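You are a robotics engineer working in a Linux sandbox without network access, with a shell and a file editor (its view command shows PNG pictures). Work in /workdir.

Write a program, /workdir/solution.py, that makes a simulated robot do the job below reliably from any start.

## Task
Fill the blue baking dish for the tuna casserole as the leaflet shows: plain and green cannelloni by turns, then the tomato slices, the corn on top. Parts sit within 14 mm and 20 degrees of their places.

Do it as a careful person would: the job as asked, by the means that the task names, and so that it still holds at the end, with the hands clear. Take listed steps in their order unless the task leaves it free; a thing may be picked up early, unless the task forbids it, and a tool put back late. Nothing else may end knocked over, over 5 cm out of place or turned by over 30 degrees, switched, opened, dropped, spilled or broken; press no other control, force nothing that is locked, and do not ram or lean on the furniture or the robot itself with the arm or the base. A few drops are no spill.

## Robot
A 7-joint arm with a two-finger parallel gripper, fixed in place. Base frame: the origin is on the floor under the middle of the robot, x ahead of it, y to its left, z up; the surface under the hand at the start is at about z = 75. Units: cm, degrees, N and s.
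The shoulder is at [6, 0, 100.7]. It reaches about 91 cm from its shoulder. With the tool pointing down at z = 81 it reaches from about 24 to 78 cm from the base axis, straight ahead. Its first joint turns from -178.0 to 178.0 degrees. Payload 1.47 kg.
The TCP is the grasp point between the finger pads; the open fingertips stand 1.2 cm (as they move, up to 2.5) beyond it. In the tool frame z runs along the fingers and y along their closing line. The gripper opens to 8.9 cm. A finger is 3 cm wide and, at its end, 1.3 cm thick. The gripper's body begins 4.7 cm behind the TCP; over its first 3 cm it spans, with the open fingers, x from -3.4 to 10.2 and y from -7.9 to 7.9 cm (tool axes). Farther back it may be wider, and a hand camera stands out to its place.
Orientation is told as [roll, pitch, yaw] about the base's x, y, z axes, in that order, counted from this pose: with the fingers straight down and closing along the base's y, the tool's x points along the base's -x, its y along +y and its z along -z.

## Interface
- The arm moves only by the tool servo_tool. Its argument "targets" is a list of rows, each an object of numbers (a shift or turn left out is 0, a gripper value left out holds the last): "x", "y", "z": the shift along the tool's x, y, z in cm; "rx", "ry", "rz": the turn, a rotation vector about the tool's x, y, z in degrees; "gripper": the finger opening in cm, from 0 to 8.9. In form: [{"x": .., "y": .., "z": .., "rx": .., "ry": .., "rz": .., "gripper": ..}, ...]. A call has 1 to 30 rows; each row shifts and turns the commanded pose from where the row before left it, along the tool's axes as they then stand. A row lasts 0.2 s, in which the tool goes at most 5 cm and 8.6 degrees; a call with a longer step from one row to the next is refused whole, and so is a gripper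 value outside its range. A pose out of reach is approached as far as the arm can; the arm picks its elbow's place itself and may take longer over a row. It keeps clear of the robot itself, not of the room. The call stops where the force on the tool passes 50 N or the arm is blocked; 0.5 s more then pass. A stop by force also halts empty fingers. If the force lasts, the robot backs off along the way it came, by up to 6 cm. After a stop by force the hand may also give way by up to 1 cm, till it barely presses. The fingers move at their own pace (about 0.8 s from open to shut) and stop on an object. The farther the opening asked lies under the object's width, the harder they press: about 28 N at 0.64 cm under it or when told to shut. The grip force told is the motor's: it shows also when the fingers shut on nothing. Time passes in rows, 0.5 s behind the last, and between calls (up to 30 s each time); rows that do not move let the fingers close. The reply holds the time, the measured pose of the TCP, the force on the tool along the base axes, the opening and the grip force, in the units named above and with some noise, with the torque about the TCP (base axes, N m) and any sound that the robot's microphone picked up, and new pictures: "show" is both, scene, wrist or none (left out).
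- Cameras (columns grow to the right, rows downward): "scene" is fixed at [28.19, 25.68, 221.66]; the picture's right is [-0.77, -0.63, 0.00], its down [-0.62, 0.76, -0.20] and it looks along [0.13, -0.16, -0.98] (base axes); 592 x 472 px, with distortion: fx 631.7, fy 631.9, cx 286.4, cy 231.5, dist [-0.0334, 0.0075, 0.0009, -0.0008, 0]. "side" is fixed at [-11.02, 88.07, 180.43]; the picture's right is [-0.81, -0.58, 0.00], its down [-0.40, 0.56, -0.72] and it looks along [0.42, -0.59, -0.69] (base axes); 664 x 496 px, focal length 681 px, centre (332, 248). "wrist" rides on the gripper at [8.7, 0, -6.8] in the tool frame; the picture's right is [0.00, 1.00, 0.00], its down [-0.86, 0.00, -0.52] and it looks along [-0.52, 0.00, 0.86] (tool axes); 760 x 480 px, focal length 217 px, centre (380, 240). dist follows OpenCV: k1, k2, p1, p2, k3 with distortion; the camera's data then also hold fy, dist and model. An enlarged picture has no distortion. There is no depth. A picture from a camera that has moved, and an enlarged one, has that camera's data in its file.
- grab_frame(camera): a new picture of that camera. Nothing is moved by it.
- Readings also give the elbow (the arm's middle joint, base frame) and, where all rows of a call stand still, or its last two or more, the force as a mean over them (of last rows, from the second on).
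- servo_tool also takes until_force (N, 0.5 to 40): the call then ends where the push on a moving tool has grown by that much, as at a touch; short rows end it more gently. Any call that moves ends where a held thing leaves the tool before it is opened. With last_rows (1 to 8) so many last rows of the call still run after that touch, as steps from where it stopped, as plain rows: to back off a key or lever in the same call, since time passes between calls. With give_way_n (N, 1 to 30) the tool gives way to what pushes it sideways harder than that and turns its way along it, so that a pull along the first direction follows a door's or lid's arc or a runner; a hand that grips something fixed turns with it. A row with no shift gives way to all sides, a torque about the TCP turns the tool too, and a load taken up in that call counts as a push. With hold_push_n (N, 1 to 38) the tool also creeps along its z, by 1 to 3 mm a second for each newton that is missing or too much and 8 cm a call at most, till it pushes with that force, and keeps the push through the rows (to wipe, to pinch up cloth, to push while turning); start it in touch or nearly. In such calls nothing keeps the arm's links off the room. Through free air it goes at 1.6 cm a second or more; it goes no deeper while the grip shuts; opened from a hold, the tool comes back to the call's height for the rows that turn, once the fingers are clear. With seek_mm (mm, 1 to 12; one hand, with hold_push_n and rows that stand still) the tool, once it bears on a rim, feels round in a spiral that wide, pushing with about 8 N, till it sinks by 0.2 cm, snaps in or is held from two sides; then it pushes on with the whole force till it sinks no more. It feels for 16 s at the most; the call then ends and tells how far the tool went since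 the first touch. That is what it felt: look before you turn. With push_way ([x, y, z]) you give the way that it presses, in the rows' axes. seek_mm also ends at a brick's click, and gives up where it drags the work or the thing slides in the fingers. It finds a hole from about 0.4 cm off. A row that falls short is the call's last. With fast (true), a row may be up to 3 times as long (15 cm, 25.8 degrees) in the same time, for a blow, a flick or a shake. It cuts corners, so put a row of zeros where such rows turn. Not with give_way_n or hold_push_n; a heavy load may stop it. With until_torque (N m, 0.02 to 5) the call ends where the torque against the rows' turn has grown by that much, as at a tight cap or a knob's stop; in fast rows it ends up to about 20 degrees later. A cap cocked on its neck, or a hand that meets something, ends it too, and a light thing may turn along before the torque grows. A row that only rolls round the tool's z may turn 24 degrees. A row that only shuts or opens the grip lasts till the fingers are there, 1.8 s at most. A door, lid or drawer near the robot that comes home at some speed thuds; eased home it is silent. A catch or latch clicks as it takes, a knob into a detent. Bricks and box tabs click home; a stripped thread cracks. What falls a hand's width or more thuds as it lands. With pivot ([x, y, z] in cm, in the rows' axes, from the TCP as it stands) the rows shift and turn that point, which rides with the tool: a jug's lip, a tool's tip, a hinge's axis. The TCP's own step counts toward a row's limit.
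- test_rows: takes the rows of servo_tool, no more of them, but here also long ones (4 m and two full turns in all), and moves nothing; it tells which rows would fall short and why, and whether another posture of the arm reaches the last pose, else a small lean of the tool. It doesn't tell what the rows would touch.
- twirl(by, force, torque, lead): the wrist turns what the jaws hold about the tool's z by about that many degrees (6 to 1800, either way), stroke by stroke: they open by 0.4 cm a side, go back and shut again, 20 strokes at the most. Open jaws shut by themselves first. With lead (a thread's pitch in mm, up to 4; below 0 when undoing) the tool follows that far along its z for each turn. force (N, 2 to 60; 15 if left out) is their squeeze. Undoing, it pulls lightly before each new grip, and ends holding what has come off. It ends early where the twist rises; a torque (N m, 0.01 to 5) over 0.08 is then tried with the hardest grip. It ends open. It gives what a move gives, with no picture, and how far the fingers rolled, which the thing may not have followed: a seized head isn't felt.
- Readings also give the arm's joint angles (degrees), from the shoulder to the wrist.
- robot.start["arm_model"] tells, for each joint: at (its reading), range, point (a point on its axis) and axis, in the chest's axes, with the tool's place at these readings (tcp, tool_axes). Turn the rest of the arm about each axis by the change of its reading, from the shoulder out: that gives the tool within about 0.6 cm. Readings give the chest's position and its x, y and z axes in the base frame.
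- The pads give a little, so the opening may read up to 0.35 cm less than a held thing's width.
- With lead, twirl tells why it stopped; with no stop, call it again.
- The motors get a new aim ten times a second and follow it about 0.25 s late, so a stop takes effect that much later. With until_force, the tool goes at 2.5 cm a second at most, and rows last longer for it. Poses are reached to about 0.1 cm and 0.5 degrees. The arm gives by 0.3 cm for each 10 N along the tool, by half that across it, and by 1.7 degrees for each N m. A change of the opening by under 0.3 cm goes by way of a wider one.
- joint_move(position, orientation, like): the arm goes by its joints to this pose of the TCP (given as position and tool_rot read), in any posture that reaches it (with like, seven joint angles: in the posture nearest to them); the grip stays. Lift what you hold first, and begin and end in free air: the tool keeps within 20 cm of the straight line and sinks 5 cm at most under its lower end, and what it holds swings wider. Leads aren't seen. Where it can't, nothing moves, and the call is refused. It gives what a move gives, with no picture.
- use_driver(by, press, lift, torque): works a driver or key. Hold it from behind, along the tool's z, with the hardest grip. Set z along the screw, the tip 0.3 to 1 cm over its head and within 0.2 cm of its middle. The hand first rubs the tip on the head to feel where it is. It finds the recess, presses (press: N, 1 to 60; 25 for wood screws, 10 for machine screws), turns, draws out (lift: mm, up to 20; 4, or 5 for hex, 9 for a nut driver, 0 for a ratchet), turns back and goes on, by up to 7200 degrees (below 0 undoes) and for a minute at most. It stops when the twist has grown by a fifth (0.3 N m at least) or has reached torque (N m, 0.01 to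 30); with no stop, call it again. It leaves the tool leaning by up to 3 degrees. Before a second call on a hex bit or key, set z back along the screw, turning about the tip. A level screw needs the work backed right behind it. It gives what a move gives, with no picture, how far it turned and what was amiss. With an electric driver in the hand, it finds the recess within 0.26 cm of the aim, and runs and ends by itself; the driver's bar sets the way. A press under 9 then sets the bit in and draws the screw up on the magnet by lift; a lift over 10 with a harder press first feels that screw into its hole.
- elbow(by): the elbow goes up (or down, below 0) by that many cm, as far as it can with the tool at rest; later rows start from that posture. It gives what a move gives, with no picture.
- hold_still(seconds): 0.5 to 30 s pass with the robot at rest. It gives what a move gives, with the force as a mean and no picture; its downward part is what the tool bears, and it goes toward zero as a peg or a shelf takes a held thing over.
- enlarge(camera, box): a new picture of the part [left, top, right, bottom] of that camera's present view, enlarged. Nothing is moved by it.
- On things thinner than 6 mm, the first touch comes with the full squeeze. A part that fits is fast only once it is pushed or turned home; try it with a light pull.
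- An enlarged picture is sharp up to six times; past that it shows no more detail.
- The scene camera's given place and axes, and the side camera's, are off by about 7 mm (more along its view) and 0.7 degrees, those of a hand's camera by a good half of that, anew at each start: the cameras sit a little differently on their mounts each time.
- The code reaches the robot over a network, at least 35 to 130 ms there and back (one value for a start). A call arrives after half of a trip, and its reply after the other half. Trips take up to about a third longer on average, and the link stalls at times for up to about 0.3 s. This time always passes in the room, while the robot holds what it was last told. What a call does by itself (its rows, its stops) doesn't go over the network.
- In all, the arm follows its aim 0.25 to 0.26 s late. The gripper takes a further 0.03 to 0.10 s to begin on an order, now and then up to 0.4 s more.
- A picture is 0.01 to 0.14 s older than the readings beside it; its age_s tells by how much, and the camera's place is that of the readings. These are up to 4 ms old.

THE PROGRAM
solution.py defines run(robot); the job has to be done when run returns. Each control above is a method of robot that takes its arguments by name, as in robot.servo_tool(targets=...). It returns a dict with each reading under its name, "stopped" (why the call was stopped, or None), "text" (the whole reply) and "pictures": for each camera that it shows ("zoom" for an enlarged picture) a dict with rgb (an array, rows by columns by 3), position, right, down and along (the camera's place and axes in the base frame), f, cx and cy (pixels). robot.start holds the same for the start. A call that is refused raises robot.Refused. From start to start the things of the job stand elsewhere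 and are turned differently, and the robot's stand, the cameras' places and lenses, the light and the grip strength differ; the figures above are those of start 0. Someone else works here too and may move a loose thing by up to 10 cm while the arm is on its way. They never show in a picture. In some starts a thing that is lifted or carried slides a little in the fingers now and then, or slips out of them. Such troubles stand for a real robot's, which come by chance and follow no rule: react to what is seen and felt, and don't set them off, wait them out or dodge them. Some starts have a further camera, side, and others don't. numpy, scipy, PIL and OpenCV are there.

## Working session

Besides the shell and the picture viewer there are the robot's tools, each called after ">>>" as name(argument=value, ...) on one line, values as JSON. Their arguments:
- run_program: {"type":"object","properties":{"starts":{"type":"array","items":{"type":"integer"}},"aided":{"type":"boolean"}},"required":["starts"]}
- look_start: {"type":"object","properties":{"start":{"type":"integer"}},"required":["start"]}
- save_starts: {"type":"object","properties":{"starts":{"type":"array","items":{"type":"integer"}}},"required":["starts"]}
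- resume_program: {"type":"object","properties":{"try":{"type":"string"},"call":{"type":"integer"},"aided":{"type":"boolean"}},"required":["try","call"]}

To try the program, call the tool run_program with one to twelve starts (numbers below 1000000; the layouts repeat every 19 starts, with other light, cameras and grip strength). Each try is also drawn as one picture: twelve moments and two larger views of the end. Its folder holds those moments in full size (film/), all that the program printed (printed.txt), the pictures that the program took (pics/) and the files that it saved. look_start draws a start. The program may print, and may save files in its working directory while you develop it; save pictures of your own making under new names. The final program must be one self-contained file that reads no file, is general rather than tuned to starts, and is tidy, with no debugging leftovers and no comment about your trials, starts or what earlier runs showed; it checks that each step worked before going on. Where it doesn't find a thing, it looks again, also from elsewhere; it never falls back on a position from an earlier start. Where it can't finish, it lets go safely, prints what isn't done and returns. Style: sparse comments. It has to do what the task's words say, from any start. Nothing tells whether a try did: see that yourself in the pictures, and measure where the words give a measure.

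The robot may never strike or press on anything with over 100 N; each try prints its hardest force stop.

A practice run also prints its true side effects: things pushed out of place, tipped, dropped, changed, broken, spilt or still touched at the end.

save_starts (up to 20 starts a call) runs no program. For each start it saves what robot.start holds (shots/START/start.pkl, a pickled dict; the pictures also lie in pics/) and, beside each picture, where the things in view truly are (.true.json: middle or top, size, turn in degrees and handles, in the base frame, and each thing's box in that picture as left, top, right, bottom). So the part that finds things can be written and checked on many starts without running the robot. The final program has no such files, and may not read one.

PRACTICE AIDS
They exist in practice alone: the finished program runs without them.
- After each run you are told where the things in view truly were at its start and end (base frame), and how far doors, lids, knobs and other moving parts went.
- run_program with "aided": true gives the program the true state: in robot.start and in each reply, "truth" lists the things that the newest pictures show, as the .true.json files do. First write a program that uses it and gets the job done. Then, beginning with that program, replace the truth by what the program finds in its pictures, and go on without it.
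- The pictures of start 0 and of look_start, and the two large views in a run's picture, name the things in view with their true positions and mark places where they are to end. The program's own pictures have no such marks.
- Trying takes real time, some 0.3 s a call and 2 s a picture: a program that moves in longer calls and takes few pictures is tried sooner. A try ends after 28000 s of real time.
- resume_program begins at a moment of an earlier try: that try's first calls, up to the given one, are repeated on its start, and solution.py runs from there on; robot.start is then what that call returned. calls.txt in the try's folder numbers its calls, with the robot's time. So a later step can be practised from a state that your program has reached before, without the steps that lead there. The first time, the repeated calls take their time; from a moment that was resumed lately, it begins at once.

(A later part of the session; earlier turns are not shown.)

```bash
cd /workdir && ls && ls dev src runs | head -80 && cat src/a_vision.py
```

```text
dev
pics
runs
shots
solution.py
src
start0
view
dev:
base.py
cal.pkl
col.py
ev1.py
ev2.py
geo.py
grip.py
leaf.pkl
leaf.py
leaf2.py
rect.py
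shapefit.py
sheet.py
show.py
tile.py
truemount.pkl

runs:
002_start1
003_start5
004_start2
005_start14
006_start14
007_start19
007_start20
007_start21
007_start22
007_start23
007_start24
007_start26
007_start28
007_start32
007_start34
007_start36
007_start37

src:
a_vision.py
"""Fill the baking dish as the leaflet shows: cannelloni by turns, tomato slices, corn.

Everything is found with the wrist camera, by fitting the outlines of the known shapes.
Units are cm and degrees, in the robot's base frame unless a name says otherwise.
"""
import itertools
from dataclasses import dataclass, replace

import cv2
import numpy as np
from scipy.optimize import least_squares
from scipy.spatial.transform import Rotation

UP = np.array([0.0, 0.0, 1.0])
SHOULDER = np.array([6.0, 0.0, 100.7])
TABLE = 75.0
BOARDS = {"white": 0.8, "brown": 1.0}
DISH_FLOOR, DISH_RIM = 0.6, 6.2
DISH_OUTER, DISH_INNER = np.array([12.1, 7.4]), np.array([11.25, 6.55])
SIZE = {"plain": np.array([10.5, 3.1, 2.4]), "green": np.array([10.5, 3.1, 2.4]),
        "tomato": np.array([5.2, 5.2, 1.0]), "corn": np.array([4.15, 4.15, 1.8])}
TUBES = ("plain", "green")
LEAFLET_WIDTH, LEAFLET_HEIGHT, LEAFLET_LEAN, LEAFLET_DEPTH = 42.0, 30.0, 30.0, 20.0
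# Middle (across, up) and slant of each dish drawn on the leaflet.
LEAFLET_DRAWINGS = [(-13.7, 18.9, -13), (-0.3, 18.9, -13), (13.2, 18.9, -13),
                    (-13.7, 5.8, -13), (-0.2, 7.0, -13), (13.3, 6.4, 0)]


# ---------------------------------------------------------------- geometry

def turn(vector):
    return Rotation.from_rotvec(vector, degrees=True).as_matrix()


def heading(angle):
    return np.array([np.cos(np.radians(angle)), np.sin(np.radians(angle)), 0.0])


def bearing(vector):
    return np.degrees(np.arctan2(vector[1], vector[0]))


def azimuth(point):
    return bearing(point - SHOULDER)


def wrap(angle, period=360.0):
    return (angle + period / 2) % period - period / 2


def flat_distance(a, b):
    return float(np.hypot(a[0] - b[0], a[1] - b[1]))


def at_height(point, z):
    return np.array([point[0], point[1], z])


def ramp(x, low, high):
    return np.clip((x - low) / (high - low), 0.0, 1.0)


def box_distance(points, half, rounding=0.0):
    """Signed distance to a rounded box about the origin, in any number of dimensions."""
    q = np.abs(points) - np.asarray(half) + rounding
    return np.linalg.norm(np.maximum(q, 0), axis=-1) + np.minimum(q.max(axis=-1), 0) - rounding


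@dataclass(eq=False)
class Pose:
    """A place and its axes (columns). Things lie with z up and x along their length."""
    at: np.ndarray
    axes: np.ndarray
    kind: str = ""

    def world(self, points):
        return np.asarray(points) @ self.axes.T + self.at

    def local(self, points):
        return (np.asarray(points) - self.at) @ self.axes

    def moved(self, change):
        return replace(self, at=self.at + change[:3], axes=self.axes @ turn(change[3:]))

    def carrying(self, inner):
        return Pose(self.world(inner.at), self.axes @ inner.axes, inner.kind)

    def relative(self, other):
        return Pose(self.local(other.at), self.axes.T @ other.axes, other.kind)

    @property
    def yaw(self):
        return bearing(self.axes[:, 0])

    @property
    def tilt(self):
        return np.degrees(np.arccos(min(1.0, abs(self.axes[2, 2]))))


def lying(at, yaw=0.0, kind=""):
    return Pose(np.array(at, float), turn(UP * yaw), kind)


def rings(kind):
    """Closed curves whose convex hull is the thing's shape."""
    t = np.linspace(0, 2 * np.pi, 48, endpoint=False) + np.pi / 48
    c, s = np.cos(t), np.sin(t)
    if kind == "dish":
        def ring(inset, z):
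            corner = 1.5 - inset
            return np.c_[np.sign(c) * (DISH_OUTER[0] - 1.5) + corner * c,
                         np.sign(s) * (DISH_OUTER[1] - 1.5) + corner * s, np.full_like(t, z)]
        return [ring(0.0, DISH_RIM - 0.3), ring(0.15, DISH_RIM - 0.05), ring(0.5, 0.3)]
    x, y, z = SIZE[kind] / 2
    if kind in TUBES:
        c, s = np.sign(c) * np.abs(c) ** 0.8, np.sign(s) * np.abs(s) ** 0.8
        return [np.c_[np.full_like(t, end), y * c, z * s] for end in (-x, x)]
    return [np.c_[x * c, y * s, np.full_like(t, level)] for level in (0.1 - z, z - 0.1)]


RINGS = {kind: rings(kind) for kind in ("dish", *SIZE)}


# ---------------------------------------------------------------- the hand's shape

def tip_reach(opening):
    """How far the fingertips stand beyond the TCP; the fingers swing on 5.5 cm links."""
    return np.sqrt(5.5 ** 2 - (opening / 2 - 0.9) ** 2) - 3.0


def hand_blocks(opening):
    """Convex pieces of the hand in the tool frame, each as a list of corners."""
    tip, pad = tip_reach(opening), opening / 2
    blocks = []
    for side in (-1, 1):
        for width, profile in ((1.5, [(0, 0), (0.75, 0), (0.75, 4), (0, 4)]),
                               (1.0, [(0.7, 0.8), (1.35, 0.8), (1.6, 4.5), (0.2, 4.5)]),
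                               (1.6, [(0.2, 4.2), (1.6, 4.2), (4.6, 7.2), (-0.3, 7.2)])):
            blocks.append(np.array([(x, side * (pad + out), tip - back)
                                    for x in (-width, width) for out, back in profile]))
    blocks.append(np.array(list(itertools.product((-3.5, 3.5), (-5.2, 5.2), (-4.7, -7.5)))))
    return blocks


# ---------------------------------------------------------------- pictures

class View:
    """A wrist picture with its colour maps; `mount` corrects the camera's given pose."""

    def __init__(self, picture, tool, opening, mount, wood=None):
        self.rgb = picture["rgb"].astype(np.float32)
        self.focal = picture["f"]
        self.centre = np.array([picture["cx"], picture["cy"]]) - 0.5
        self.given = Pose(np.array(picture["position"], float),
                          np.array([picture[k] for k in ("right", "down", "along")], float).T)
        self.tool, self.opening = tool, opening
        self.sort_colours(wood)
        self.remount(mount)

    def sort_colours(self, wood):
        smooth = cv2.GaussianBlur(self.rgb, (0, 0), 0.7)
        logs = np.log(smooth + 4)
        a, b, light = logs[..., 0] - logs[..., 1], logs[..., 1] - logs[..., 2], smooth.max(axis=2)
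        # The table top serves as the colour reference.
        guess, reach = ((0.25, 0.42), (0.13, 0.2)) if wood is None else (wood, (0.06, 0.1))
        wooden = (abs(a - guess[0]) < reach[0]) & (abs(b - guess[1]) < reach[1]) & (light > 90)
        if wooden.sum() > 8000:
            wood = tuple(float(np.median(c[wooden])) for c in (a, b, light))
        self.wood = wood
        wood = wood or (0.24, 0.37, 180.0)
        a, b, light = a - wood[0] + 0.24, b - wood[1] + 0.37, light / wood[2]
        lit = ramp(light, 0.15, 0.25)
        yellowish = ramp(b - 2.1 * a, -0.06, 0.02) * ramp(a + 0.1 * b, -0.01, 0.04) * lit
        self.maps = {
            "plain": yellowish * ramp(b, 0.13, 0.2) * ramp(b, 0.72, 0.6),
            "corn": yellowish * ramp(b, 0.45, 0.62),
            "green": ramp(a, -0.03, -0.09) * ramp(b, 0.1, 0.22) * lit,
            "tomato": (ramp(a, 0.06, 0.14) * ramp(light, 0.3, 0.45)
                       * ramp(b - a * (0.33 + 0.3 * ramp(a, 0.55, 0.75)), 0.06, -0.02)),
            "dish": ramp(a + b, -0.1, -0.3) * ramp(b, 0.0, -0.08),
            "white": ramp(np.hypot(a, b), 0.2, 0.13) * ramp(light, 0.5, 0.65),
            "brown": (ramp(a, 0.22, 0.28) * ramp(a, 0.7, 0.6) * ramp(b - a, 0.02, -0.04)
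                      * ramp(b - 0.3 * a, -0.02, 0.04) * ramp(light, 1.0, 0.9)),
        }

    def remount(self, mount):
        self.camera = self.given.carrying(Pose(mount[:3], turn(mount[3:])))
        self.hand = np.zeros(self.rgb.shape[:2], np.float32)
        for block in hand_blocks(self.opening):
            self.paint(self.hand, self.tool.world(block))
        self.calibrated = bool(mount.any())
        margin = 5 if self.calibrated else 41
        self.hand = cv2.dilate(self.hand, np.ones((margin, margin), np.uint8))

    def paint(self, mask, points):
        if (self.camera.local(points)[:, 2] > 0.3).all():
            hull = cv2.convexHull(np.clip(self.project(points), -5000, 5000).astype(np.float32))
            cv2.fillConvexPoly(mask, np.round(hull).astype(np.int32), 1.0)

    def project(self, points, camera=None):
        q = (camera or self.camera).local(points)
        return self.centre + self.focal * q[..., :2] / np.maximum(q[..., 2:], 0.01)

    def scale(self, points):
        """Pixels per cm at these points."""
        return self.focal / np.maximum(self.camera.local(points)[..., 2], 1.0)

    def hidden(self, things=()):
        mask = self.hand.copy()
        for thing in things:
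            self.paint(mask, thing.world(corners(thing.kind)))
        return mask


def corners(kind):
    if kind != "leaflet":
        return np.vstack(RINGS[kind])
    sheet = leaflet_points(np.array(list(itertools.product((-1, 1), (0, 1))))
                           * (LEAFLET_WIDTH / 2, LEAFLET_HEIGHT))
    return np.vstack([sheet, sheet * (1, 1, 0)])


def sample(image, pixels, outside=0.0):
    grid = np.clip(pixels, -9, 9999).astype(np.float32)
    flat = grid.reshape(-1, 2)
    rows = np.resize(flat, (-(-len(flat) // 1024), 1024, 2))
    values = cv2.remap(image, rows, None, cv2.INTER_LINEAR,
                       borderMode=cv2.BORDER_CONSTANT, borderValue=outside)
    return values.reshape(-1, *image.shape[2:])[:len(flat)].reshape(grid.shape[:-1] + image.shape[2:])


def plan_grid(middle, radius, z, cell):
    steps = np.arange(-radius, radius + cell / 2, cell)
    x, y = np.meshgrid(middle[0] + steps, middle[1] + steps)
    return np.dstack([x, y, np.full_like(x, z)])


# ---------------------------------------------------------------- outline fitting

def outline(view, thing):
    """Points (in the thing's frame) on the border of its colour, with outward pixel normals."""
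    curves = RINGS[thing.kind]
    if thing.kind in TUBES:
        # The filling shows at the ends, so only the arcs that face the camera count.
        ring = curves[0]
        edge = np.roll(ring, -1, 0) - np.roll(ring, 1, 0)
        facing = np.einsum("ij,ij->i", np.cross(edge, (1, 0, 0)),
                           thing.local(view.camera.at) - ring) > 0
        first = np.argmax(facing & ~np.roll(facing, 1))
        arc = (first + np.arange(max(facing.sum(), 2))) % len(ring)
        loop = np.vstack([curves[0][arc], curves[1][arc[::-1]]])
    else:
        cloud = np.vstack(curves)
        pixels = view.project(thing.world(cloud)).astype(np.float32)
        loop = cloud[cv2.convexHull(pixels, returnPoints=False)[:, 0]]
    loop = np.vstack([loop, loop[:1]])
    length = np.r_[0, np.cumsum(np.linalg.norm(np.diff(loop, axis=0), axis=1))]
    stations = np.linspace(0, length[-1], 160 if thing.kind == "dish" else 64, endpoint=False)

    def along(shift):
        return np.column_stack([np.interp((stations + shift) % length[-1], length, c) for c in loop.T])

    points = along(0.0)
    pixels = view.project(thing.world(points))
    tangent = view.project(thing.world(along(0.1))) - view.project(thing.world(along(-0.1)))
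    normals = tangent[:, ::-1] * (1, -1) / (np.linalg.norm(tangent, axis=1, keepdims=True) + 1e-9)
    normals *= np.sign(np.sum(normals * (pixels - pixels.mean(axis=0))))
    keep = view.camera.local(thing.world(points))[:, 2] > 2.0
    if thing.kind == "dish":
        keep &= (points[:, 2] > DISH_RIM - 0.5) & (abs(points[:, 1]) > 4.2)
    return points[keep], pixels[keep], normals[keep]


def find_edges(view, thing, hidden, reach):
    """Search across the outline, `reach` cm each way, for the end of the thing's colour."""
    points, pixels, normals = outline(view, thing)
    clear = sample(hidden, pixels[:, None] + normals[:, None] * np.array([[-3], [0], [3]]), 1.0)
    clear = clear.max(axis=1) < 0.5 if len(points) else np.zeros(0, bool)
    points, pixels, normals = points[clear], pixels[clear], normals[clear]
    if len(points) < 3:
        return points[:0], pixels[:0], normals[:0], 0
    span = np.clip(reach * view.scale(thing.world(points)), 2.0, 40.0)
    offsets = np.arange(-2 * int(span.max()) - 8, 2 * int(span.max()) + 9) / 2
    probes = pixels[:, None] + normals[:, None] * offsets[:, None]
    colour, rgb = sample(view.maps[thing.kind], probes), sample(view.rgb, probes)
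    step = cv2.filter2D(colour, -1, np.array([[1.0] * 6 + [0] + [-1.0] * 6]) / 6)
    step[cv2.dilate(sample(hidden, probes, 1.0), np.ones((1, 7), np.uint8)) > 0.5] = 0
    distance = abs(offsets) / span[:, None]
    best = np.argmax(step * (distance <= 1) * (1 - 0.3 * distance), axis=1)
    rows = np.arange(len(points))
    found = (step[rows, best] > 0.35) & (distance[rows, best] <= 1)
    # The steepest change of the raw colours nearby places the edge within a pixel.
    slope = np.sum(np.gradient(rgb, axis=1) ** 2, axis=2) ** 2
    slope *= abs(offsets - offsets[best, None]) <= 1.5
    shift = (slope @ offsets) / (slope.sum(axis=1) + 1e-6)
    edges = pixels + normals * shift[:, None]
    return points[found], edges[found], normals[found], len(points)


def misfit(view, thing, edges, camera=None):
    points, pixels, normals, _ = edges
    return np.sum((view.project(thing.world(points), camera) - pixels) * normals, axis=1)


def fit(thing, views, freedom, covers=(), reaches=(1.2, 0.6, 0.3, 0.25)):
    """Fit a thing to its edges; `freedom` is the spread allowed in x, y, z and about its axes.

    Returns the pose and the share of the visible outline that bears it out.
    """
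    freedom = np.array(freedom, float)
    masks = [view.hidden(covers) for view in views]
    change = np.zeros(6)
    for reach in reaches:
        pose = thing.moved(change * freedom)
        edges = [find_edges(view, pose, mask, reach) for view, mask in zip(views, masks)]
        if sum(len(e[0]) for e in edges) < 12:
            return thing, 0.0

        def errors(c):
            moved = thing.moved(c * freedom)
            return np.concatenate([misfit(v, moved, e) for v, e in zip(views, edges)])

        spread = max(0.8, 0.35 * reach * float(np.mean([v.scale(pose.at) for v in views])))
        error = errors(change)
        slopes = np.column_stack([(errors(change + d) - error) * 100 for d in np.eye(6) / 100])
        step = np.zeros(6)
        for _ in range(6):
            weighted = slopes.T * (0.3 / spread ** 2 / (1 + ((error + slopes @ step) / spread) ** 2) ** 2)
            step = -np.linalg.solve(weighted @ slopes + np.eye(6), weighted @ error + change)
        change += step
    pose = thing.moved(change * freedom)
    shares = [np.sum(abs(misfit(v, pose, e)) < max(1.2, 0.12 * v.scale(pose.at))) / max(e[3], 24)
              for v, e in zip(views, edges)]
    return pose, float(min(shares))


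def fit_part(part, views, covers=(), **options):
    swing = (3, 8, 20) if part.kind in TUBES else (10, 10, 0)
    return fit(part, views, (2, 2, 1, *swing), covers, **options)


def fit_dish(dish, views, covers=(), reaches=(1.5, 0.8, 0.4, 0.25)):
    lift = 0.0 if views[0].calibrated else 1.0
    return fit(dish, views, (3, 3, lift, 0, 0, 15), covers, reaches)


def calibrate(dish, views, mount):
    """Find how the camera sits on its mount, from views of the dish from several sides."""
    spread = np.array([0.5, 0.5, 0.5, 0.5, 0.5, 0.5, 5, 5, 20])
    values = np.r_[mount, 0, 0, 0]

    def placed(v):
        return dish.moved(np.array([v[6], v[7], 0, 0, 0, v[8]]))

    for reach in (2.0, 1.2, 0.6, 0.3, 0.25):
        edges = [find_edges(view, placed(values), view.hand, reach) for view in views]

        def errors(v):
            offset = Pose(v[:3], turn(v[3:6]))
            return np.concatenate([misfit(view, placed(v), e, view.given.carrying(offset))
                                   for view, e in zip(views, edges)])

        values = least_squares(lambda v: np.r_[errors(v) * 0.3, v / spread], values,
                               loss="soft_l1", f_scale=reach, x_scale=spread).x
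        for view in views:
            view.remount(values[:6])
    share = np.sum(abs(errors(values)) < 1.5) / max(sum(e[3] for e in edges), 100)
    return values[:6], placed(values), float(share)


# ---------------------------------------------------------------- finding things

def stencil(kind, yaw, cell):
    """Kernel that answers 1 to a patch of this outline standing alone."""
    radius = 17.0 if kind == "dish" else SIZE[kind][0] / 2 + 2.5
    points = plan_grid((0, 0), round(radius / cell) * cell, 0.0, cell) @ turn(UP * yaw)
    if kind == "dish":
        distance = box_distance(points[..., :2], DISH_OUTER, 1.5)
        inner, outer = (distance < -0.3) & (distance > -2.5), (distance > 1.2) & (distance < 3.2)
    else:
        half = SIZE[kind][:2] / 2
        distance = box_distance(points[..., :2], half, 0.3 if kind in TUBES else half[0])
        inner = (distance < -0.1) & (distance > (-9 if kind in TUBES else -0.7))
        outer = (distance > 0.7) & (distance < 1.6)
    return (inner / inner.sum() - outer / outer.sum()).astype(np.float32)


def spot(view, kind, middle, radius, z, hidden, least, limit=12):
    """Rough poses of things of one kind, from a plan of the picture at height z."""
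    cell = 0.6 if kind == "dish" else 0.3
    grid = plan_grid(middle, radius, z, cell)
    pixels = view.project(grid)
    plan = sample(view.maps[kind], pixels) * (1 - sample(hidden, pixels, 1.0))
    plan[view.scale(grid) < 2.5] = 0
    yaws = np.arange(0, 180, 10) if kind in ("dish", *TUBES) else np.zeros(1)
    answers = np.array([cv2.filter2D(plan, -1, stencil(kind, yaw, cell)) for yaw in yaws])
    score = answers.max(axis=0)
    found = []
    while len(found) < limit and score.max() > least:
        peak = np.unravel_index(np.argmax(score), score.shape)
        thing = lying(grid[peak], yaws[np.argmax(answers[:, peak[0], peak[1]])], kind)
        found.append(thing)
        half = DISH_OUTER if kind == "dish" else SIZE[kind][:2] / 2
        score[box_distance(thing.local(grid)[..., :2], half) < 0.6] = 0
    return found


def find_dish(view, middle, radius, covers=()):
    best, support = None, 0.5
    for guess in spot(view, "dish", middle, radius, TABLE + 4.5, view.hidden(covers), 0.35, 4):
        dish, share = fit_dish(replace(guess, at=at_height(guess.at, TABLE)), [view], covers)
        if share > support:
            best, support = replace(dish, at=at_height(dish.at, TABLE)), share
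    return best


def find_parts(view, kind, middle, radius, base, covers=()):
    """Parts of one kind that lie on something at about the height `base`."""
    height = SIZE[kind][2]
    found = []
    for guess in spot(view, kind, middle, radius, base + 0.7 * height, view.hidden(covers), 0.35):
        guess.at = guess.at - UP * 0.2 * height
        part, share = fit_part(guess, [view], covers)
        if share > 0.55 and TABLE - 1.0 < part.at[2] < base + 5.0:
            found.append((share, part))
    found.sort(key=lambda entry: -entry[0])
    parts = []
    for _, part in found:
        if all(flat_distance(part.at, other.at) > 1.5 for other in parts):
            parts.append(part)
    return parts


def leaflet_points(marks):
    """Places on the sheet (across, up) in the leaflet's frame, whose y points to its back."""
    lean = np.radians(LEAFLET_LEAN)
    return np.c_[marks[:, 0], marks[:, 1] * np.sin(lean), marks[:, 1] * np.cos(lean)]


def leaflet_marks():
    frame = np.array([(x, y) for x in (-3, 0, 3) for y in (-2.7, 2.7)] + [(-4.9, 0), (4.9, 0)])
    blue = np.vstack([frame @ turn(UP * slant)[:2, :2].T + (x, y) for x, y, slant in LEAFLET_DRAWINGS])
    paper = np.array([(x, y) for x in (-20.3, -6.7, 6.7, 20.3) for y in np.arange(1.0, 24, 3)]
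                     + [(x, 0.7) for x in np.arange(-18.0, 19, 3)])
    beside = np.array([(x, -0.9, 0.0) for x in np.arange(-20.0, 21, 4)])
    edges = leaflet_points(np.array([(x, y) for x in (-22.0, 22.0) for y in (1.0, 4, 8, 12, 16)]))
    return [("dish", leaflet_points(blue), 0.5), ("white", leaflet_points(paper), 0.5),
            ("white", np.vstack([beside, edges]), -0.4)]


def find_leaflet(views, dish):
    """Search round the dish for the sheet whose margins and drawings fit the pictures."""
    def score(places, yaw, blur):
        total = np.zeros(len(places))
        for colour, marks, weight in leaflet_marks():
            points = places[:, None] + marks @ turn(UP * yaw).T
            seen, sums = 8.0, 0.0
            for view, maps in zip(views, blurred[blur]):
                pixels = view.project(points)
                visible = 1 - sample(view.hand, pixels, 1.0)
                seen = seen + visible.sum(axis=1)
                sums = sums + (sample(maps[colour], pixels) * visible).sum(axis=1)
            total += weight * sums / seen
        return total

    blurred = {blur: [{c: cv2.GaussianBlur(view.maps[c], (0, 0), blur) for c in ("dish", "white")}
                      for view in views] for blur in (4.0, 1.5)}
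    middle, yaw = dish.at, azimuth(dish.at) - 90
    for radius, cell, swing, notch, blur in ((40, 2.0, 70, 7, 4.0), (3, 0.5, 6, 1.5, 1.5)):
        places = plan_grid(middle, radius, TABLE + 0.2, cell).reshape(-1, 3)
        yaws = yaw + np.arange(-swing, swing + 0.1, notch)
        scores = np.array([score(places, y, blur) for y in yaws])
        i, j = np.unravel_index(np.argmax(scores), scores.shape)
        middle, yaw = places[j], yaws[i]
    return lying(middle, yaw, "leaflet"), float(scores.max())
```

```bash
cd /workdir && cat solution.py
```

```text
import numpy as np, pickle
from scipy.spatial.transform import Rotation as Rot
R0=np.diag([-1.,1,-1]); S=np.array([6,0,100.7])
def rv(v): return Rot.from_rotvec(v,degrees=True).as_matrix()
def hand(psi,lean=(0,0)): return rv([lean[1],-lean[0],0])@rv([0,0,psi])@np.diag([1.,-1,-1])
def unit(a): return np.array([np.cos(np.radians(a)),np.sin(np.radians(a))])
def azi(p): return np.degrees(np.arctan2(p[1],p[0]-6))
def split(p,R):
    z=R[:,2]; n=np.hypot(z[0],z[1]); lean=z[:2]/max(n,1e-9)*np.degrees(np.arctan2(n,-z[2]))
    x=rv([lean[1],-lean[0],0]).T@R[:,0]; a=azi(p)
    return a+(np.degrees(np.arctan2(x[1],x[0]))-a+180)%360-180,lean
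class Arm:
    def __init__(s,robot): s.r=robot; s.take(robot.start); s.log=[]
    def take(s,r):
        s.last=r; s.p=np.array(r['position'],float); s.R=Rot.from_euler('xyz',r['tool_rot'],degrees=True).as_matrix()@R0; return r
    def go(s,p,psi=None,lean=(0,0),grip=None,**kw):
        p=np.array(p,float); psi0,l0=split(s.p,s.R); psi=psi0 if psi is None else psi; lean=np.array(lean,float)
        n=max(1,int(np.ceil(max(np.linalg.norm(p-s.p)/4.5,np.hypot(psi-psi0,np.linalg.norm(lean-l0))/8))))
        rows=[];Rc=s.R
        for i in range(1,n+1):
            Rn=hand(psi0+(psi-psi0)*i/n,l0+(lean-l0)*i/n)
            row=dict(zip(['x','y','z','rx','ry','rz'],map(float,[*(Rc.T@(p-s.p)/n),*Rot.from_matrix(Rc.T@Rn).as_rotvec(degrees=True)])))
            if grip is not None: row['gripper']=float(grip)
            rows.append(row); Rc=Rn
        for i in range(0,len(rows),30): r=s.take(s.r.servo_tool(targets=rows[i:i+30],**(kw if i+30>=len(rows) else {})))
        s.log.append((p,s.p,r['joint angles'],r['stopped']))
        return r
def run(robot):
    a=Arm(robot); T=robot.start['truth']; views=[]
    def keep(tag):
        r=a.last; views.append(dict(tag=tag,pic=r['pictures']['wrist'],p=a.p,R=a.R,opening=r['opening'],truth=r.get('truth')))
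    D=np.array(T[0]['centre']); az=azi(D)
    a.take(robot.servo_tool(targets=[{'z':-(113-a.p[2])/3}]*3))
    R=hand(az,unit(az)*25)
    a.take(robot.joint_move(position=[*(S[:2]+unit(az)*45),113],orientation=Rot.from_matrix(R@R0.T).as_euler('xyz',degrees=True).tolist(),like=[az,-20,0,110,0,110,0]))
    for d in (0,-35,35):
        a.go([*(S[:2]+unit(az+d)*47),110],az+d,unit(az+d)*25,grip=8.9,show='wrist'); keep('survey')
    a.go([*D[:2],108],az)
    for d,z in ((-75,92),(0,97),(75,92)):
        a.go([*(D[:2]-unit(az+d)*3),z],az+d,show='wrist'); keep('dish')
    near=[t for t in T[1:] if np.linalg.norm(np.array(t['centre'][:2])-S[:2])<52]
    seen=set(); pick=[]
    for t in sorted(near,key=lambda t:-t['tilt']):
        if sum(u['name']==t['name'] for u in pick)<(2 if t['name'][0] in 'pt' else 1): pick.append(t)
    for t in sorted(pick,key=lambda t:-azi(t['centre'])):
        c=t['centre']; z=azi(c); psi=z if 'cann' not in t['name'] else z+(t['yaw']+90-z+90)%180-90
        a.go([c[0],c[1],87],psi,grip=6,show='wrist'); keep('hover')
        e=[np.round(a.p-[c[0],c[1],87],2)]
        for k in range(2): a.go([c[0],c[1],87],psi); e.append(np.round(a.p-[c[0],c[1],87],2))
        open('err.txt','a').write(str(e)+'\n')
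    pickle.dump(dict(views=views,truth=T,log=a.log),open('views.pkl','wb'))
```

```bash
cd /workdir && cat dev/ev1.py dev/ev2.py dev/show.py dev/tile.py dev/shapefit.py; nproc; free -g; python -c "import numpy, scipy, cv2, sys; print(numpy.__version__, scipy.__version__, cv2.__version__, sys.version)"; ls runs/006_start14 runs/006_start14/*; cat runs/006_start14/printed.txt | head -80
```

```text
import sys,glob,pickle,time; sys.path.insert(0,'/workdir/src')
from a_vision import *
np.set_printoptions(precision=2,suppress=True,linewidth=200)
LF=pickle.load(open('/workdir/dev/leaf.pkl','rb'))
KN={'plain':'plain','spina':'green','tomat':'tomato','corn ':'corn','blue ':'dish'}
def mk(V,mount=np.zeros(6)):
    out=[];wood=None
    for v in V:
        w=View(v['pic'],Pose(v['p'],v['R']),v['opening'],mount,wood); wood=w.wood; w.truth=v['truth']; out.append(w)
    return out
if __name__=='__main__':
  res={}
  for d in sorted(glob.glob('/workdir/runs/007_*')):
    D=pickle.load(open(d+'/views.pkl','rb')); W=mk(D['views']); s=int(d[-2:])
    t0=time.time(); dish=find_dish(W[0],SHOULDER,90); t1=time.time()
    T=[w.truth[0] for w in W if w.truth[0]['name'][:4]=='blue']
    print(s,'dish',dish.at[:2]-T[0]['centre'][:2],'%.1f'%wrap(dish.yaw-T[0]['yaw'],180),'moved at',[i for i,t in enumerate(T) if t['centre']!=T[0]['centre']][:1],end=' ')
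    dish=find_dish(W[4],dish.at,25)
    m,dish,sh=calibrate(dish,W[3:6],np.zeros(6)); t2=time.time()
    print('mount',m,'err',dish.at[:2]-T[4]['centre'][:2],'share %.2f'%sh,end=' ')
    for w in W: w.remount(m)
    lf,sc=find_leaflet(W[:3],dish); t3=time.time(); P=LF[s%19]
    print('leaf',lf.at[:2]-(P[2]+P[3])[:2]/2,'%.0f %.2f'%(wrap(lf.yaw-bearing(P[2]-P[3])),sc),'t %.1f %.1f %.1f'%(t1-t0,t2-t1,t3-t2))
    res[s]=(m,dish,lf)
  pickle.dump(res,open('/workdir/dev/cal.pkl','wb'))
from show import *
CAL=pickle.load(open('/workdir/dev/cal.pkl','rb'))
E={}
for s,(m,dish,lf) in CAL.items():
    D=pickle.load(open(f'/workdir/runs/007_start{s}/views.pkl','rb')); W=mk(D['views'],m)
    T={(KN[t['name'][:5]],tuple(t['centre'])):t for w in W for t in w.truth if t['name'][0]!='b'}
    line=[]
    seen={}
    for i,w in enumerate(W):
        for k in SIZE:
            ps=find_parts(w,k,SHOULDER if i<3 else w.tool.at,95 if i<3 else 16,TABLE+.5,[lf])
            for p in ps:
                c=[(flat_distance(p.at,c),c,t) for (kk,c),t in T.items() if kk==k]; d,c,t=min(c,key=lambda e:e[0])
                if d<2.5:
                    E.setdefault((k,'survey' if i<3 else 'dish' if i<6 else 'hover'),[]).append([d,p.at[2]-c[2],p.tilt-t['tilt'],wrap(p.yaw-t['yaw']-90,180) if k in TUBES else 0])
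                    if i<3: seen[c]=seen.get(c,0)+1
                else: line.append('%d %s %s'%(i,k,np.round(p.at,0)))
    print(s,len(T),'missed',[(k,c) for k,c in T if c not in seen],'extra',line)
for k,v in sorted(E.items()):
    v=np.array(v); print(k,len(v),'mean',v.mean(0),'sd',v.std(0),'max',abs(v).max(0))
from ev1 import *
COL={'plain':(255,255,160),'corn':(255,190,0),'green':(0,200,0),'tomato':(255,0,0),'dish':(0,60,255),'white':(190,190,190),'brown':(110,60,30)}
def classes(w):
    o=sum(w.maps[k][...,None]*np.array(c) for k,c in COL.items()); o=o*(1-.6*w.hand[...,None])+w.hand[...,None]*(60,0,60)
    return np.clip(o,0,255).astype(np.uint8)[...,::-1].copy()
def draw(w,things,im=None,z=1):
    im=cv2.resize(w.rgb.astype(np.uint8)[...,::-1].copy(),None,fx=z,fy=z,interpolation=cv2.INTER_CUBIC) if im is None else im
    for t in things:
        if t.kind=='leaflet':
            for c,m,wt in leaflet_marks():
                for p in w.project(t.world(m)): cv2.circle(im,tuple(np.int32(np.clip(p,-99,9999)*z)),2,(0,0,255) if wt<0 else (0,255,0),-1)
            continue
        for p in outline(w,t)[1]: cv2.circle(im,tuple(np.int32(np.round((np.clip(p,-99,9999)+.5)*z-.5))),1 if z>1 else 0,(255,0,255),-1)
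    return im
def sheet(ims,cols,wd=600,out='/workdir/view/a.png'):
    ims=[cv2.resize(i,(wd,int(wd*i.shape[0]/i.shape[1])),interpolation=cv2.INTER_AREA) for i in ims]
    while len(ims)%cols: ims.append(ims[0]*0)
    cv2.imwrite(out,np.vstack([np.hstack(ims[i:i+cols]) for i in range(0,len(ims),cols)]))
def views(s): return mk(pickle.load(open(f'/workdir/runs/007_start{s}/views.pkl','rb'))['views'])
import cv2,sys,numpy as np
# tile.py out cols width files...
out,cols,w=sys.argv[1],int(sys.argv[2]),int(sys.argv[3]); ims=[]
for f in sys.argv[4:]:
    im=cv2.imread(f); im=cv2.resize(im,(w,int(w*im.shape[0]/im.shape[1])),interpolation=cv2.INTER_AREA)
    cv2.putText(im,f.split('/')[-1][:-4],(4,16),0,.5,(255,0,255),1); ims.append(im)
h=max(i.shape[0] for i in ims); ims=[cv2.copyMakeBorder(i,0,h-i.shape[0],0,0,0) for i in ims]
while len(ims)%cols: ims.append(ims[0]*0)
cv2.imwrite(out,np.vstack([np.hstack(ims[i:i+cols]) for i in range(0,len(ims),cols)]))
from show import *
import a_vision as av
CAL=pickle.load(open('/workdir/dev/cal.pkl','rb'))
# per kind: scale along the local axes (+ height shift for the dish); per start: mount
data=[]
for s,(m,dish,lf) in CAL.items():
    D=pickle.load(open(f'/workdir/runs/007_start{s}/views.pkl','rb')); W=mk(D['views'],m)
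    for i,w in enumerate(W):
        if i<3: continue
        for t in w.truth:
            k=KN[t['name'][:5]]
            if 2<t['tilt']<178 or flat_distance(t['centre'],w.tool.at)>14: continue
            c=np.array(t['centre'])
            if k=='dish':
                if i>5: continue
                c[2]=75
            P=lying(c,t['yaw']+(90 if k in TUBES else 0),k)
            q,sh=(fit_dish if k=='dish' else fit_part)(P,[w])
            if sh<.7: continue
            e=find_edges(w,q,w.hand,.25); r=misfit(w,q,e); g=abs(r)<2
            pts=P.local(q.world(e[0][g])-q.at+P.at) if k not in TUBES and k!='dish' else e[0][g]
            if k in ('tomato','corn'): pts=e[0][g]
            data.append((s,w.given,w.focal,w.centre,k,P,pts,e[1][g],e[2][g],(s,k,tuple(c))))
S=list(CAL); KK=['dish','plain','green','tomato','corn']; O=sorted({d[-1] for d in data})
print(len(data),len(O))
def res(v,parts=False):
    out=[]
    for s,given,f,c,k,P,pts,px,n,o in data:
        m=v[15+6*S.index(s):][:6]; sc=v[3*KK.index(k):][:3].copy(); d=v[15+6*len(S)+4*O.index(o):][:4]
        if k in ('tomato','corn'): sc[1]=sc[0]
        ref=np.array([12.1,7.4,5.9]) if k=='dish' else SIZE[k]/2
        q=given.carrying(Pose(m[:3],turn(m[3:]))).local(P.moved(np.r_[d[:3],0,0,d[3]]).world(pts*(1+sc/ref)))
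        out.append(np.sum((c+f*q[:,:2]/q[:,2:]-px)*n,1)*.4)
    if parts: return out
    return np.r_[np.concatenate(out),v[:15]/1.,(v[15+6*len(S):].reshape(-1,4)/[.05,.05,.03,.4]).ravel()]
v0=np.r_[np.zeros(15),np.concatenate([CAL[s][0] for s in S]),np.zeros(4*len(O))]
from scipy.sparse import lil_matrix
n=len(res(v0)); J=lil_matrix((n,len(v0)),dtype=int); i=0
for d in data:
    L=len(d[6]); 
    for a,b in ((3*KK.index(d[4]),3),(15+6*S.index(d[0]),6),(15+6*len(S)+4*O.index(d[-1]),4)): J[i:i+L,a:a+b]=1
    i+=L
for j in list(range(15))+list(range(15+6*len(S),len(v0))): J[i,j]=1; i+=1
r=least_squares(res,v0,jac_sparsity=J,x_scale='jac',max_nfev=30); v=r.x
for j,k in enumerate(KK): print(k,v[3*j:3*j+3], 'rms',np.sqrt(np.mean(np.concatenate([o for o,d in zip(res(v,True),data) if d[4]==k])**2))/.4)
for j,s in enumerate(S): print(s,v[15+6*j:][:6],CAL[s][0]-v[15+6*j:][:6])
pickle.dump({s:v[15+6*j:][:6] for j,s in enumerate(S)},open('truemount.pkl','wb'))
2
               total        used        free      shared  buff/cache   available
Mem:               3           0           3           0           0           3
Swap:              0           0           0
2.3.5 1.16.1 4.12.0 3.13.15 (main, Aug  5 2026, 12:25:43) [GCC 15.3.0]
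runs/006_start14/calls.txt
runs/006_start14/film.png
runs/006_start14/printed.txt
runs/006_start14/solution.py

runs/006_start14:
calls.txt
film
film.png
pics
printed.txt
solution.py

runs/006_start14/film:
00_0s.png
01_17s.png
02_28s.png
03_48s.png
04_60s.png
05_79s.png
06_92s.png
07_110s.png
08_124s.png
09_147s.png
10_164s.png
11_189s.png

runs/006_start14/pics:
000_scene.json
000_scene.png
000_side.json
000_side.png
000_wrist.json
000_wrist.png
023_wrist.json
023_wrist.png
024_zoom.json
024_zoom.png
029_wrist.json
029_wrist.png
034_wrist.json
034_wrist.png
035_wrist.json
035_wrist.png
036_zoom.json
036_zoom.png
041_wrist.json
041_wrist.png
046_wrist.json
046_wrist.png
047_wrist.json
047_wrist.png
052_wrist.json
052_wrist.png
058_wrist.json
058_wrist.png
059_wrist.json
059_wrist.png
064_wrist.json
064_wrist.png
069_wrist.json
069_wrist.png
070_wrist.json
070_wrist.png
075_wrist.json
075_wrist.png
080_wrist.json
080_wrist.png
082_wrist.json
082_wrist.png
087_wrist.json
087_wrist.png
092_wrist.json
092_wrist.png
093_zoom.json
093_zoom.png
094_wrist.json
094_wrist.png
095_zoom.json
095_zoom.png
100_wrist.json
100_wrist.png
105_wrist.json
105_wrist.png
106_wrist.json
106_wrist.png
111_wrist.json
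111_wrist.png
116_wrist.json
116_wrist.png
117_wrist.json
117_wrist.png
122_wrist.json
122_wrist.png
126_wrist.json
126_wrist.png
127_wrist.json
127_wrist.png
129_zoom.json
129_zoom.png
133_wrist.json
133_wrist.png
138_wrist.json
138_wrist.png
139_wrist.json
139_wrist.png
143_wrist.json
143_wrist.png
148_wrist.json
148_wrist.png
149_wrist.json
149_wrist.png
 [38.0, 0.02, 112.02] [-0.3, -0.6, -0.1] 8.88 0.1 [  0 -29   0 119   0  90   0] 
 [37.74, 0.04, 95.15] [0.0, 0.2, -0.2] 8.88 0.1 [  0 -29   0 146   0  62   0] 
touch 8.9 75.03 [33.08, -0.03, 76.23] [0.2, 0.2, 0.1] 8.88 0.0 [  0  -9   0 169   0  19   0] stopped in row 13: the force o
touch 5.2 75.04 [33.13, 0.16, 77.27] [0.0, 0.0, 0.0] 5.19 0.0 [  0 -12   0 169   0  22   0] stopped in row 9: the force on
touch 3.1 75.01 [33.0, 0.03, 77.47] [-0.2, -0.2, 0.6] 3.08 0.0 [  0 -13   0 169   0  23   0] stopped in row 7: the force on
floor 75.65 [48.22, -5.11, 78.11] [-0.1, -0.2, 0.7] 3.08 0.1 [ -2  11  -4 137   1  31 -13] stopped in row 10: the force o
at [37.79, 27.23, 79.12] [-0.4, 0.5, 0.4] 4.99 0.0 [ 18   9  21 139  -6  32  43] 
grip [37.78, 27.22, 79.1] [1.2, -0.1, -0.3] 3.13 27.4 [ 18   9  21 139  -6  32  43] 
over [47.83, 3.42, 88.24] [-0.1, -0.6, -0.5] 3.1 27.2 [  1  -2   2 135   0  47   0] 
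[('plain cannelloni', [47.8, 3.4, 86.3], -85.0, 0)]
down tip 76.80 [47.57, 3.24, 79.26] [0.7, -1.9, -0.8] 3.1 27.5 [  1   8   2 139   0  32   0] stopped in row 14: the force o
open [47.64, 3.11, 79.33] [-0.6, -3.8, 0.6] 3.53 0.0 [  1   8   2 139   0  32   0] 
    blue b [-1.00e-01  1.00e-02  7.81e+01] 1.0 0
    plain  [-8.33e+00  3.00e-02  7.68e+01] 0.0 0
at [43.06, 34.36, 77.94] [0.6, 1.0, -0.4] 4.97 0.1 [ 25  24  18 119 -12  37  45] 
grip [43.05, 34.34, 77.95] [0.6, 0.4, 0.3] 3.1 27.0 [ 25  24  18 120 -12  37  45] 
over [48.03, 0.24, 88.06] [0.1, -0.4, 0.0] 3.1 27.2 [  0  -2   0 135   0  47  -4] 
[('spinach cannelloni', [48.1, 0.2, 86.3], 95.0, 0)]
down tip 77.90 [47.81, 0.15, 80.36] [0.8, -0.4, 0.9] 3.1 26.9 [  0   6   0 139   0  33  -4] stopped in row 10: the force o
open [47.81, 0.15, 80.37] [-0.6, 0.5, -0.2] 3.61 0.1 [  0   6   0 139   0  33  -5] 
    blue b [-1.00e-01  1.00e-02  7.81e+01] 1.0 0
    plain  [-8.53e+00  4.00e-02  7.68e+01] 0.0 0
    spinac [-5.12e+00 -5.00e-02  7.68e+01] 180.0 0
at [37.9, 20.84, 79.31] [-0.2, 0.6, 0.4] 4.99 0.1 [ 13   2  19 147  -1  30  33] 
grip [37.86, 20.83, 79.3] [-0.8, 0.5, -0.3] 3.12 27.3 [ 13   2  19 147  -1  30  33] 
over [48.25, -3.21, 88.16] [0.7, -0.7, -2.0] 3.12 27.3 [ -2  -2  -1 134   0  47  -9] 
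[('plain cannelloni', [48.2, -3.2, 86.0], -85.0, 0)]
down tip 77.78 [48.21, -3.32, 80.24] [-0.6, -0.6, 0.7] 3.08 27.3 [ -2   7  -1 138   0  33 -10] stopped in row 10: the force o
open [48.22, -3.32, 80.25] [-0.1, -1.0, 1.1] 3.6 0.1 [ -2   7  -1 138   0  33 -10] 
    blue b [-1.00e-01  1.00e-02  7.81e+01] 1.0 0
    plain  [-8.53e+00  4.00e-02  7.68e+01] 0.0 0
    spinac [-5.32e+00 -4.00e-02  7.68e+01] 179.0 0
    plain  [-1.70e+00  5.00e-02  7.68e+01] 1.0 0
at [51.54, 21.25, 79.36] [0.6, -0.1, -0.4] 4.98 0.1 [ 14  21  10 120  -6  38  27] 
grip [51.49, 21.22, 79.33] [0.0, 0.1, -0.4] 3.12 27.5 [ 14  21  10 120  -6  38  27] 
over [48.6, -6.77, 88.08] [0.2, 0.6, -0.8] 3.12 27.5 [ -5   0  -3 133   0  47 -14] 
[('spinach cannelloni', [48.7, -6.8, 85.9], -85.0, 0)]
down tip 77.90 [48.6, -6.51, 80.36] [1.0, -0.8, 0.3] 3.12 27.6 [ -5   8  -3 136   0  34 -14] stopped in row 11: the force o
open [48.6, -6.51, 80.37] [0.8, -0.3, 0.1] 3.62 0.0 [ -5   8  -3 136   0  34 -14] 
    blue b [-1.00e-01  1.00e-02  7.81e+01] 1.0 0
    plain  [-8.53e+00  4.00e-02  7.68e+01] 0.0 0
    spinac [-5.32e+00 -4.00e-02  7.68e+01] 179.0 0
    plain  [-1.91e+00 -3.00e-02  7.68e+01] 0.0 0
    spinac [ 1.53  0.27 76.8 ] 2.0 0
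at [34.07, 11.18, 78.99] [0.2, -0.2, -0.9] 5.02 0.0 [ 16 -10   5 162   3  27 -56] 
grip [34.09, 11.16, 79.0] [0.2, 0.3, 0.2] 3.12 27.6 [ 16 -10   5 162   3  27 -56] 
over [49.21, -10.11, 87.97] [0.3, -0.2, -0.4] 3.12 27.4 [ -6   1  -6 130   0  47 -18] 
[('plain cannelloni', [49.3, -10.1, 86.2], 95.0, 10)]
down tip 77.75 [48.8, -10.19, 80.21] [0.1, -0.8, 0.7] 3.12 27.1 [ -6  10  -6 134   1  34 -19] stopped in row 11: the force o
open [48.79, -10.2, 80.21] [0.6, 0.4, 0.0] 3.57 0.0 [ -6  10  -6 134   1  34 -19] 
    blue b [-1.00e-01  1.00e-02  7.81e+01] 1.0 0
    plain  [-8.53e+00  4.00e-02  7.68e+01] 0.0 0
    spinac [-5.32e+00 -4.00e-02  7.68e+01] 179.0 0
    plain  [-1.91e+00 -3.00e-02  7.68e+01] 0.0 0
    spinac [ 1.43  0.28 76.8 ] 0.0 0
    plain  [ 5.25  0.34 76.8 ] 180.0 0
at [51.49, 14.79, 79.13] [1.0, -0.5, 0.4] 4.98 0.0 [ 10  17   7 126  -3  36  20] 
grip [51.46, 14.78, 79.21] [0.7, 0.2, 0.9] 3.11 27.6 [ 10  17   7 126  -3  36  20] 
over [48.96, -13.1, 87.95] [0.5, -0.9, -1.0] 3.11 27.5 [ -9   2  -8 129   0  47 -22] 
[('spinach cannelloni', [49.1, -13.1, 85.9], -85.0, 0)]
down tip 77.96 [49.11, -13.32, 80.42] [-0.3, -0.9, 0.2] 3.11 26.9 [ -9  11  -7 132   3  35 -24] stopped in row 10: the force o
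open [49.07, -13.1, 80.42] [-1.0, 3.1, -0.1] 3.58 0.1 [ -9  11  -7 132   3  35 -24] 
    blue b [-1.00e-01  1.00e-02  7.81e+01] 1.0 0
    plain  [-8.53e+00  4.00e-02  7.68e+01] 0.0 0
    spinac [-5.32e+00 -4.00e-02  7.68e+01] 179.0 0
    plain  [-1.91e+00 -3.00e-02  7.68e+01] 0.0 0
    spinac [ 1.43  0.28 76.8 ] 0.0 0
    plain  [ 4.74  0.29 76.8 ] 177.0 0
    spinac [ 8.35  0.17 76.8 ] 0.0 0
at [31.27, -9.32, 77.79] [-0.6, -0.2, 0.0] 6.81 0.0 [-14 -14  -7 169  -4  24   3] 
grip [31.25, -9.31, 77.8] [0.2, 0.9, 0.1] 5.15 26.9 [-14 -14  -7 169  -4  24   3] 
over [50.69, 2.36, 88.11] [-0.3, 0.0, -0.6] 5.15 27.0 [  0   2   3 129   0  48  -2] 
[('tomato slice', [50.6, 2.4, 85.8], -70.0, 0)]
down tip 78.60 [50.47, 2.12, 80.83] [-0.3, -0.1, 1.6] 5.15 27.1 [  0  10   3 133   0  36  -2] stopped in row 9: the force on
open [50.55, 2.25, 80.81] [0.2, -0.3, 0.6] 5.73 0.0 [  0  10   3 133   0  36  -1] 
    blue b [-1.00e-01  1.00e-02  7.81e+01] 1.0 0
    plain  [-8.53e+00  4.00e-02  7.68e+01] 0.0 0
    spinac [-5.32e+00 -4.00e-02  7.68e+01] 179.0 0
    plain  [-1.91e+00 -3.00e-02  7.68e+01] 0.0 0
    spinac [ 1.43  0.28 76.8 ] 0.0 0
```

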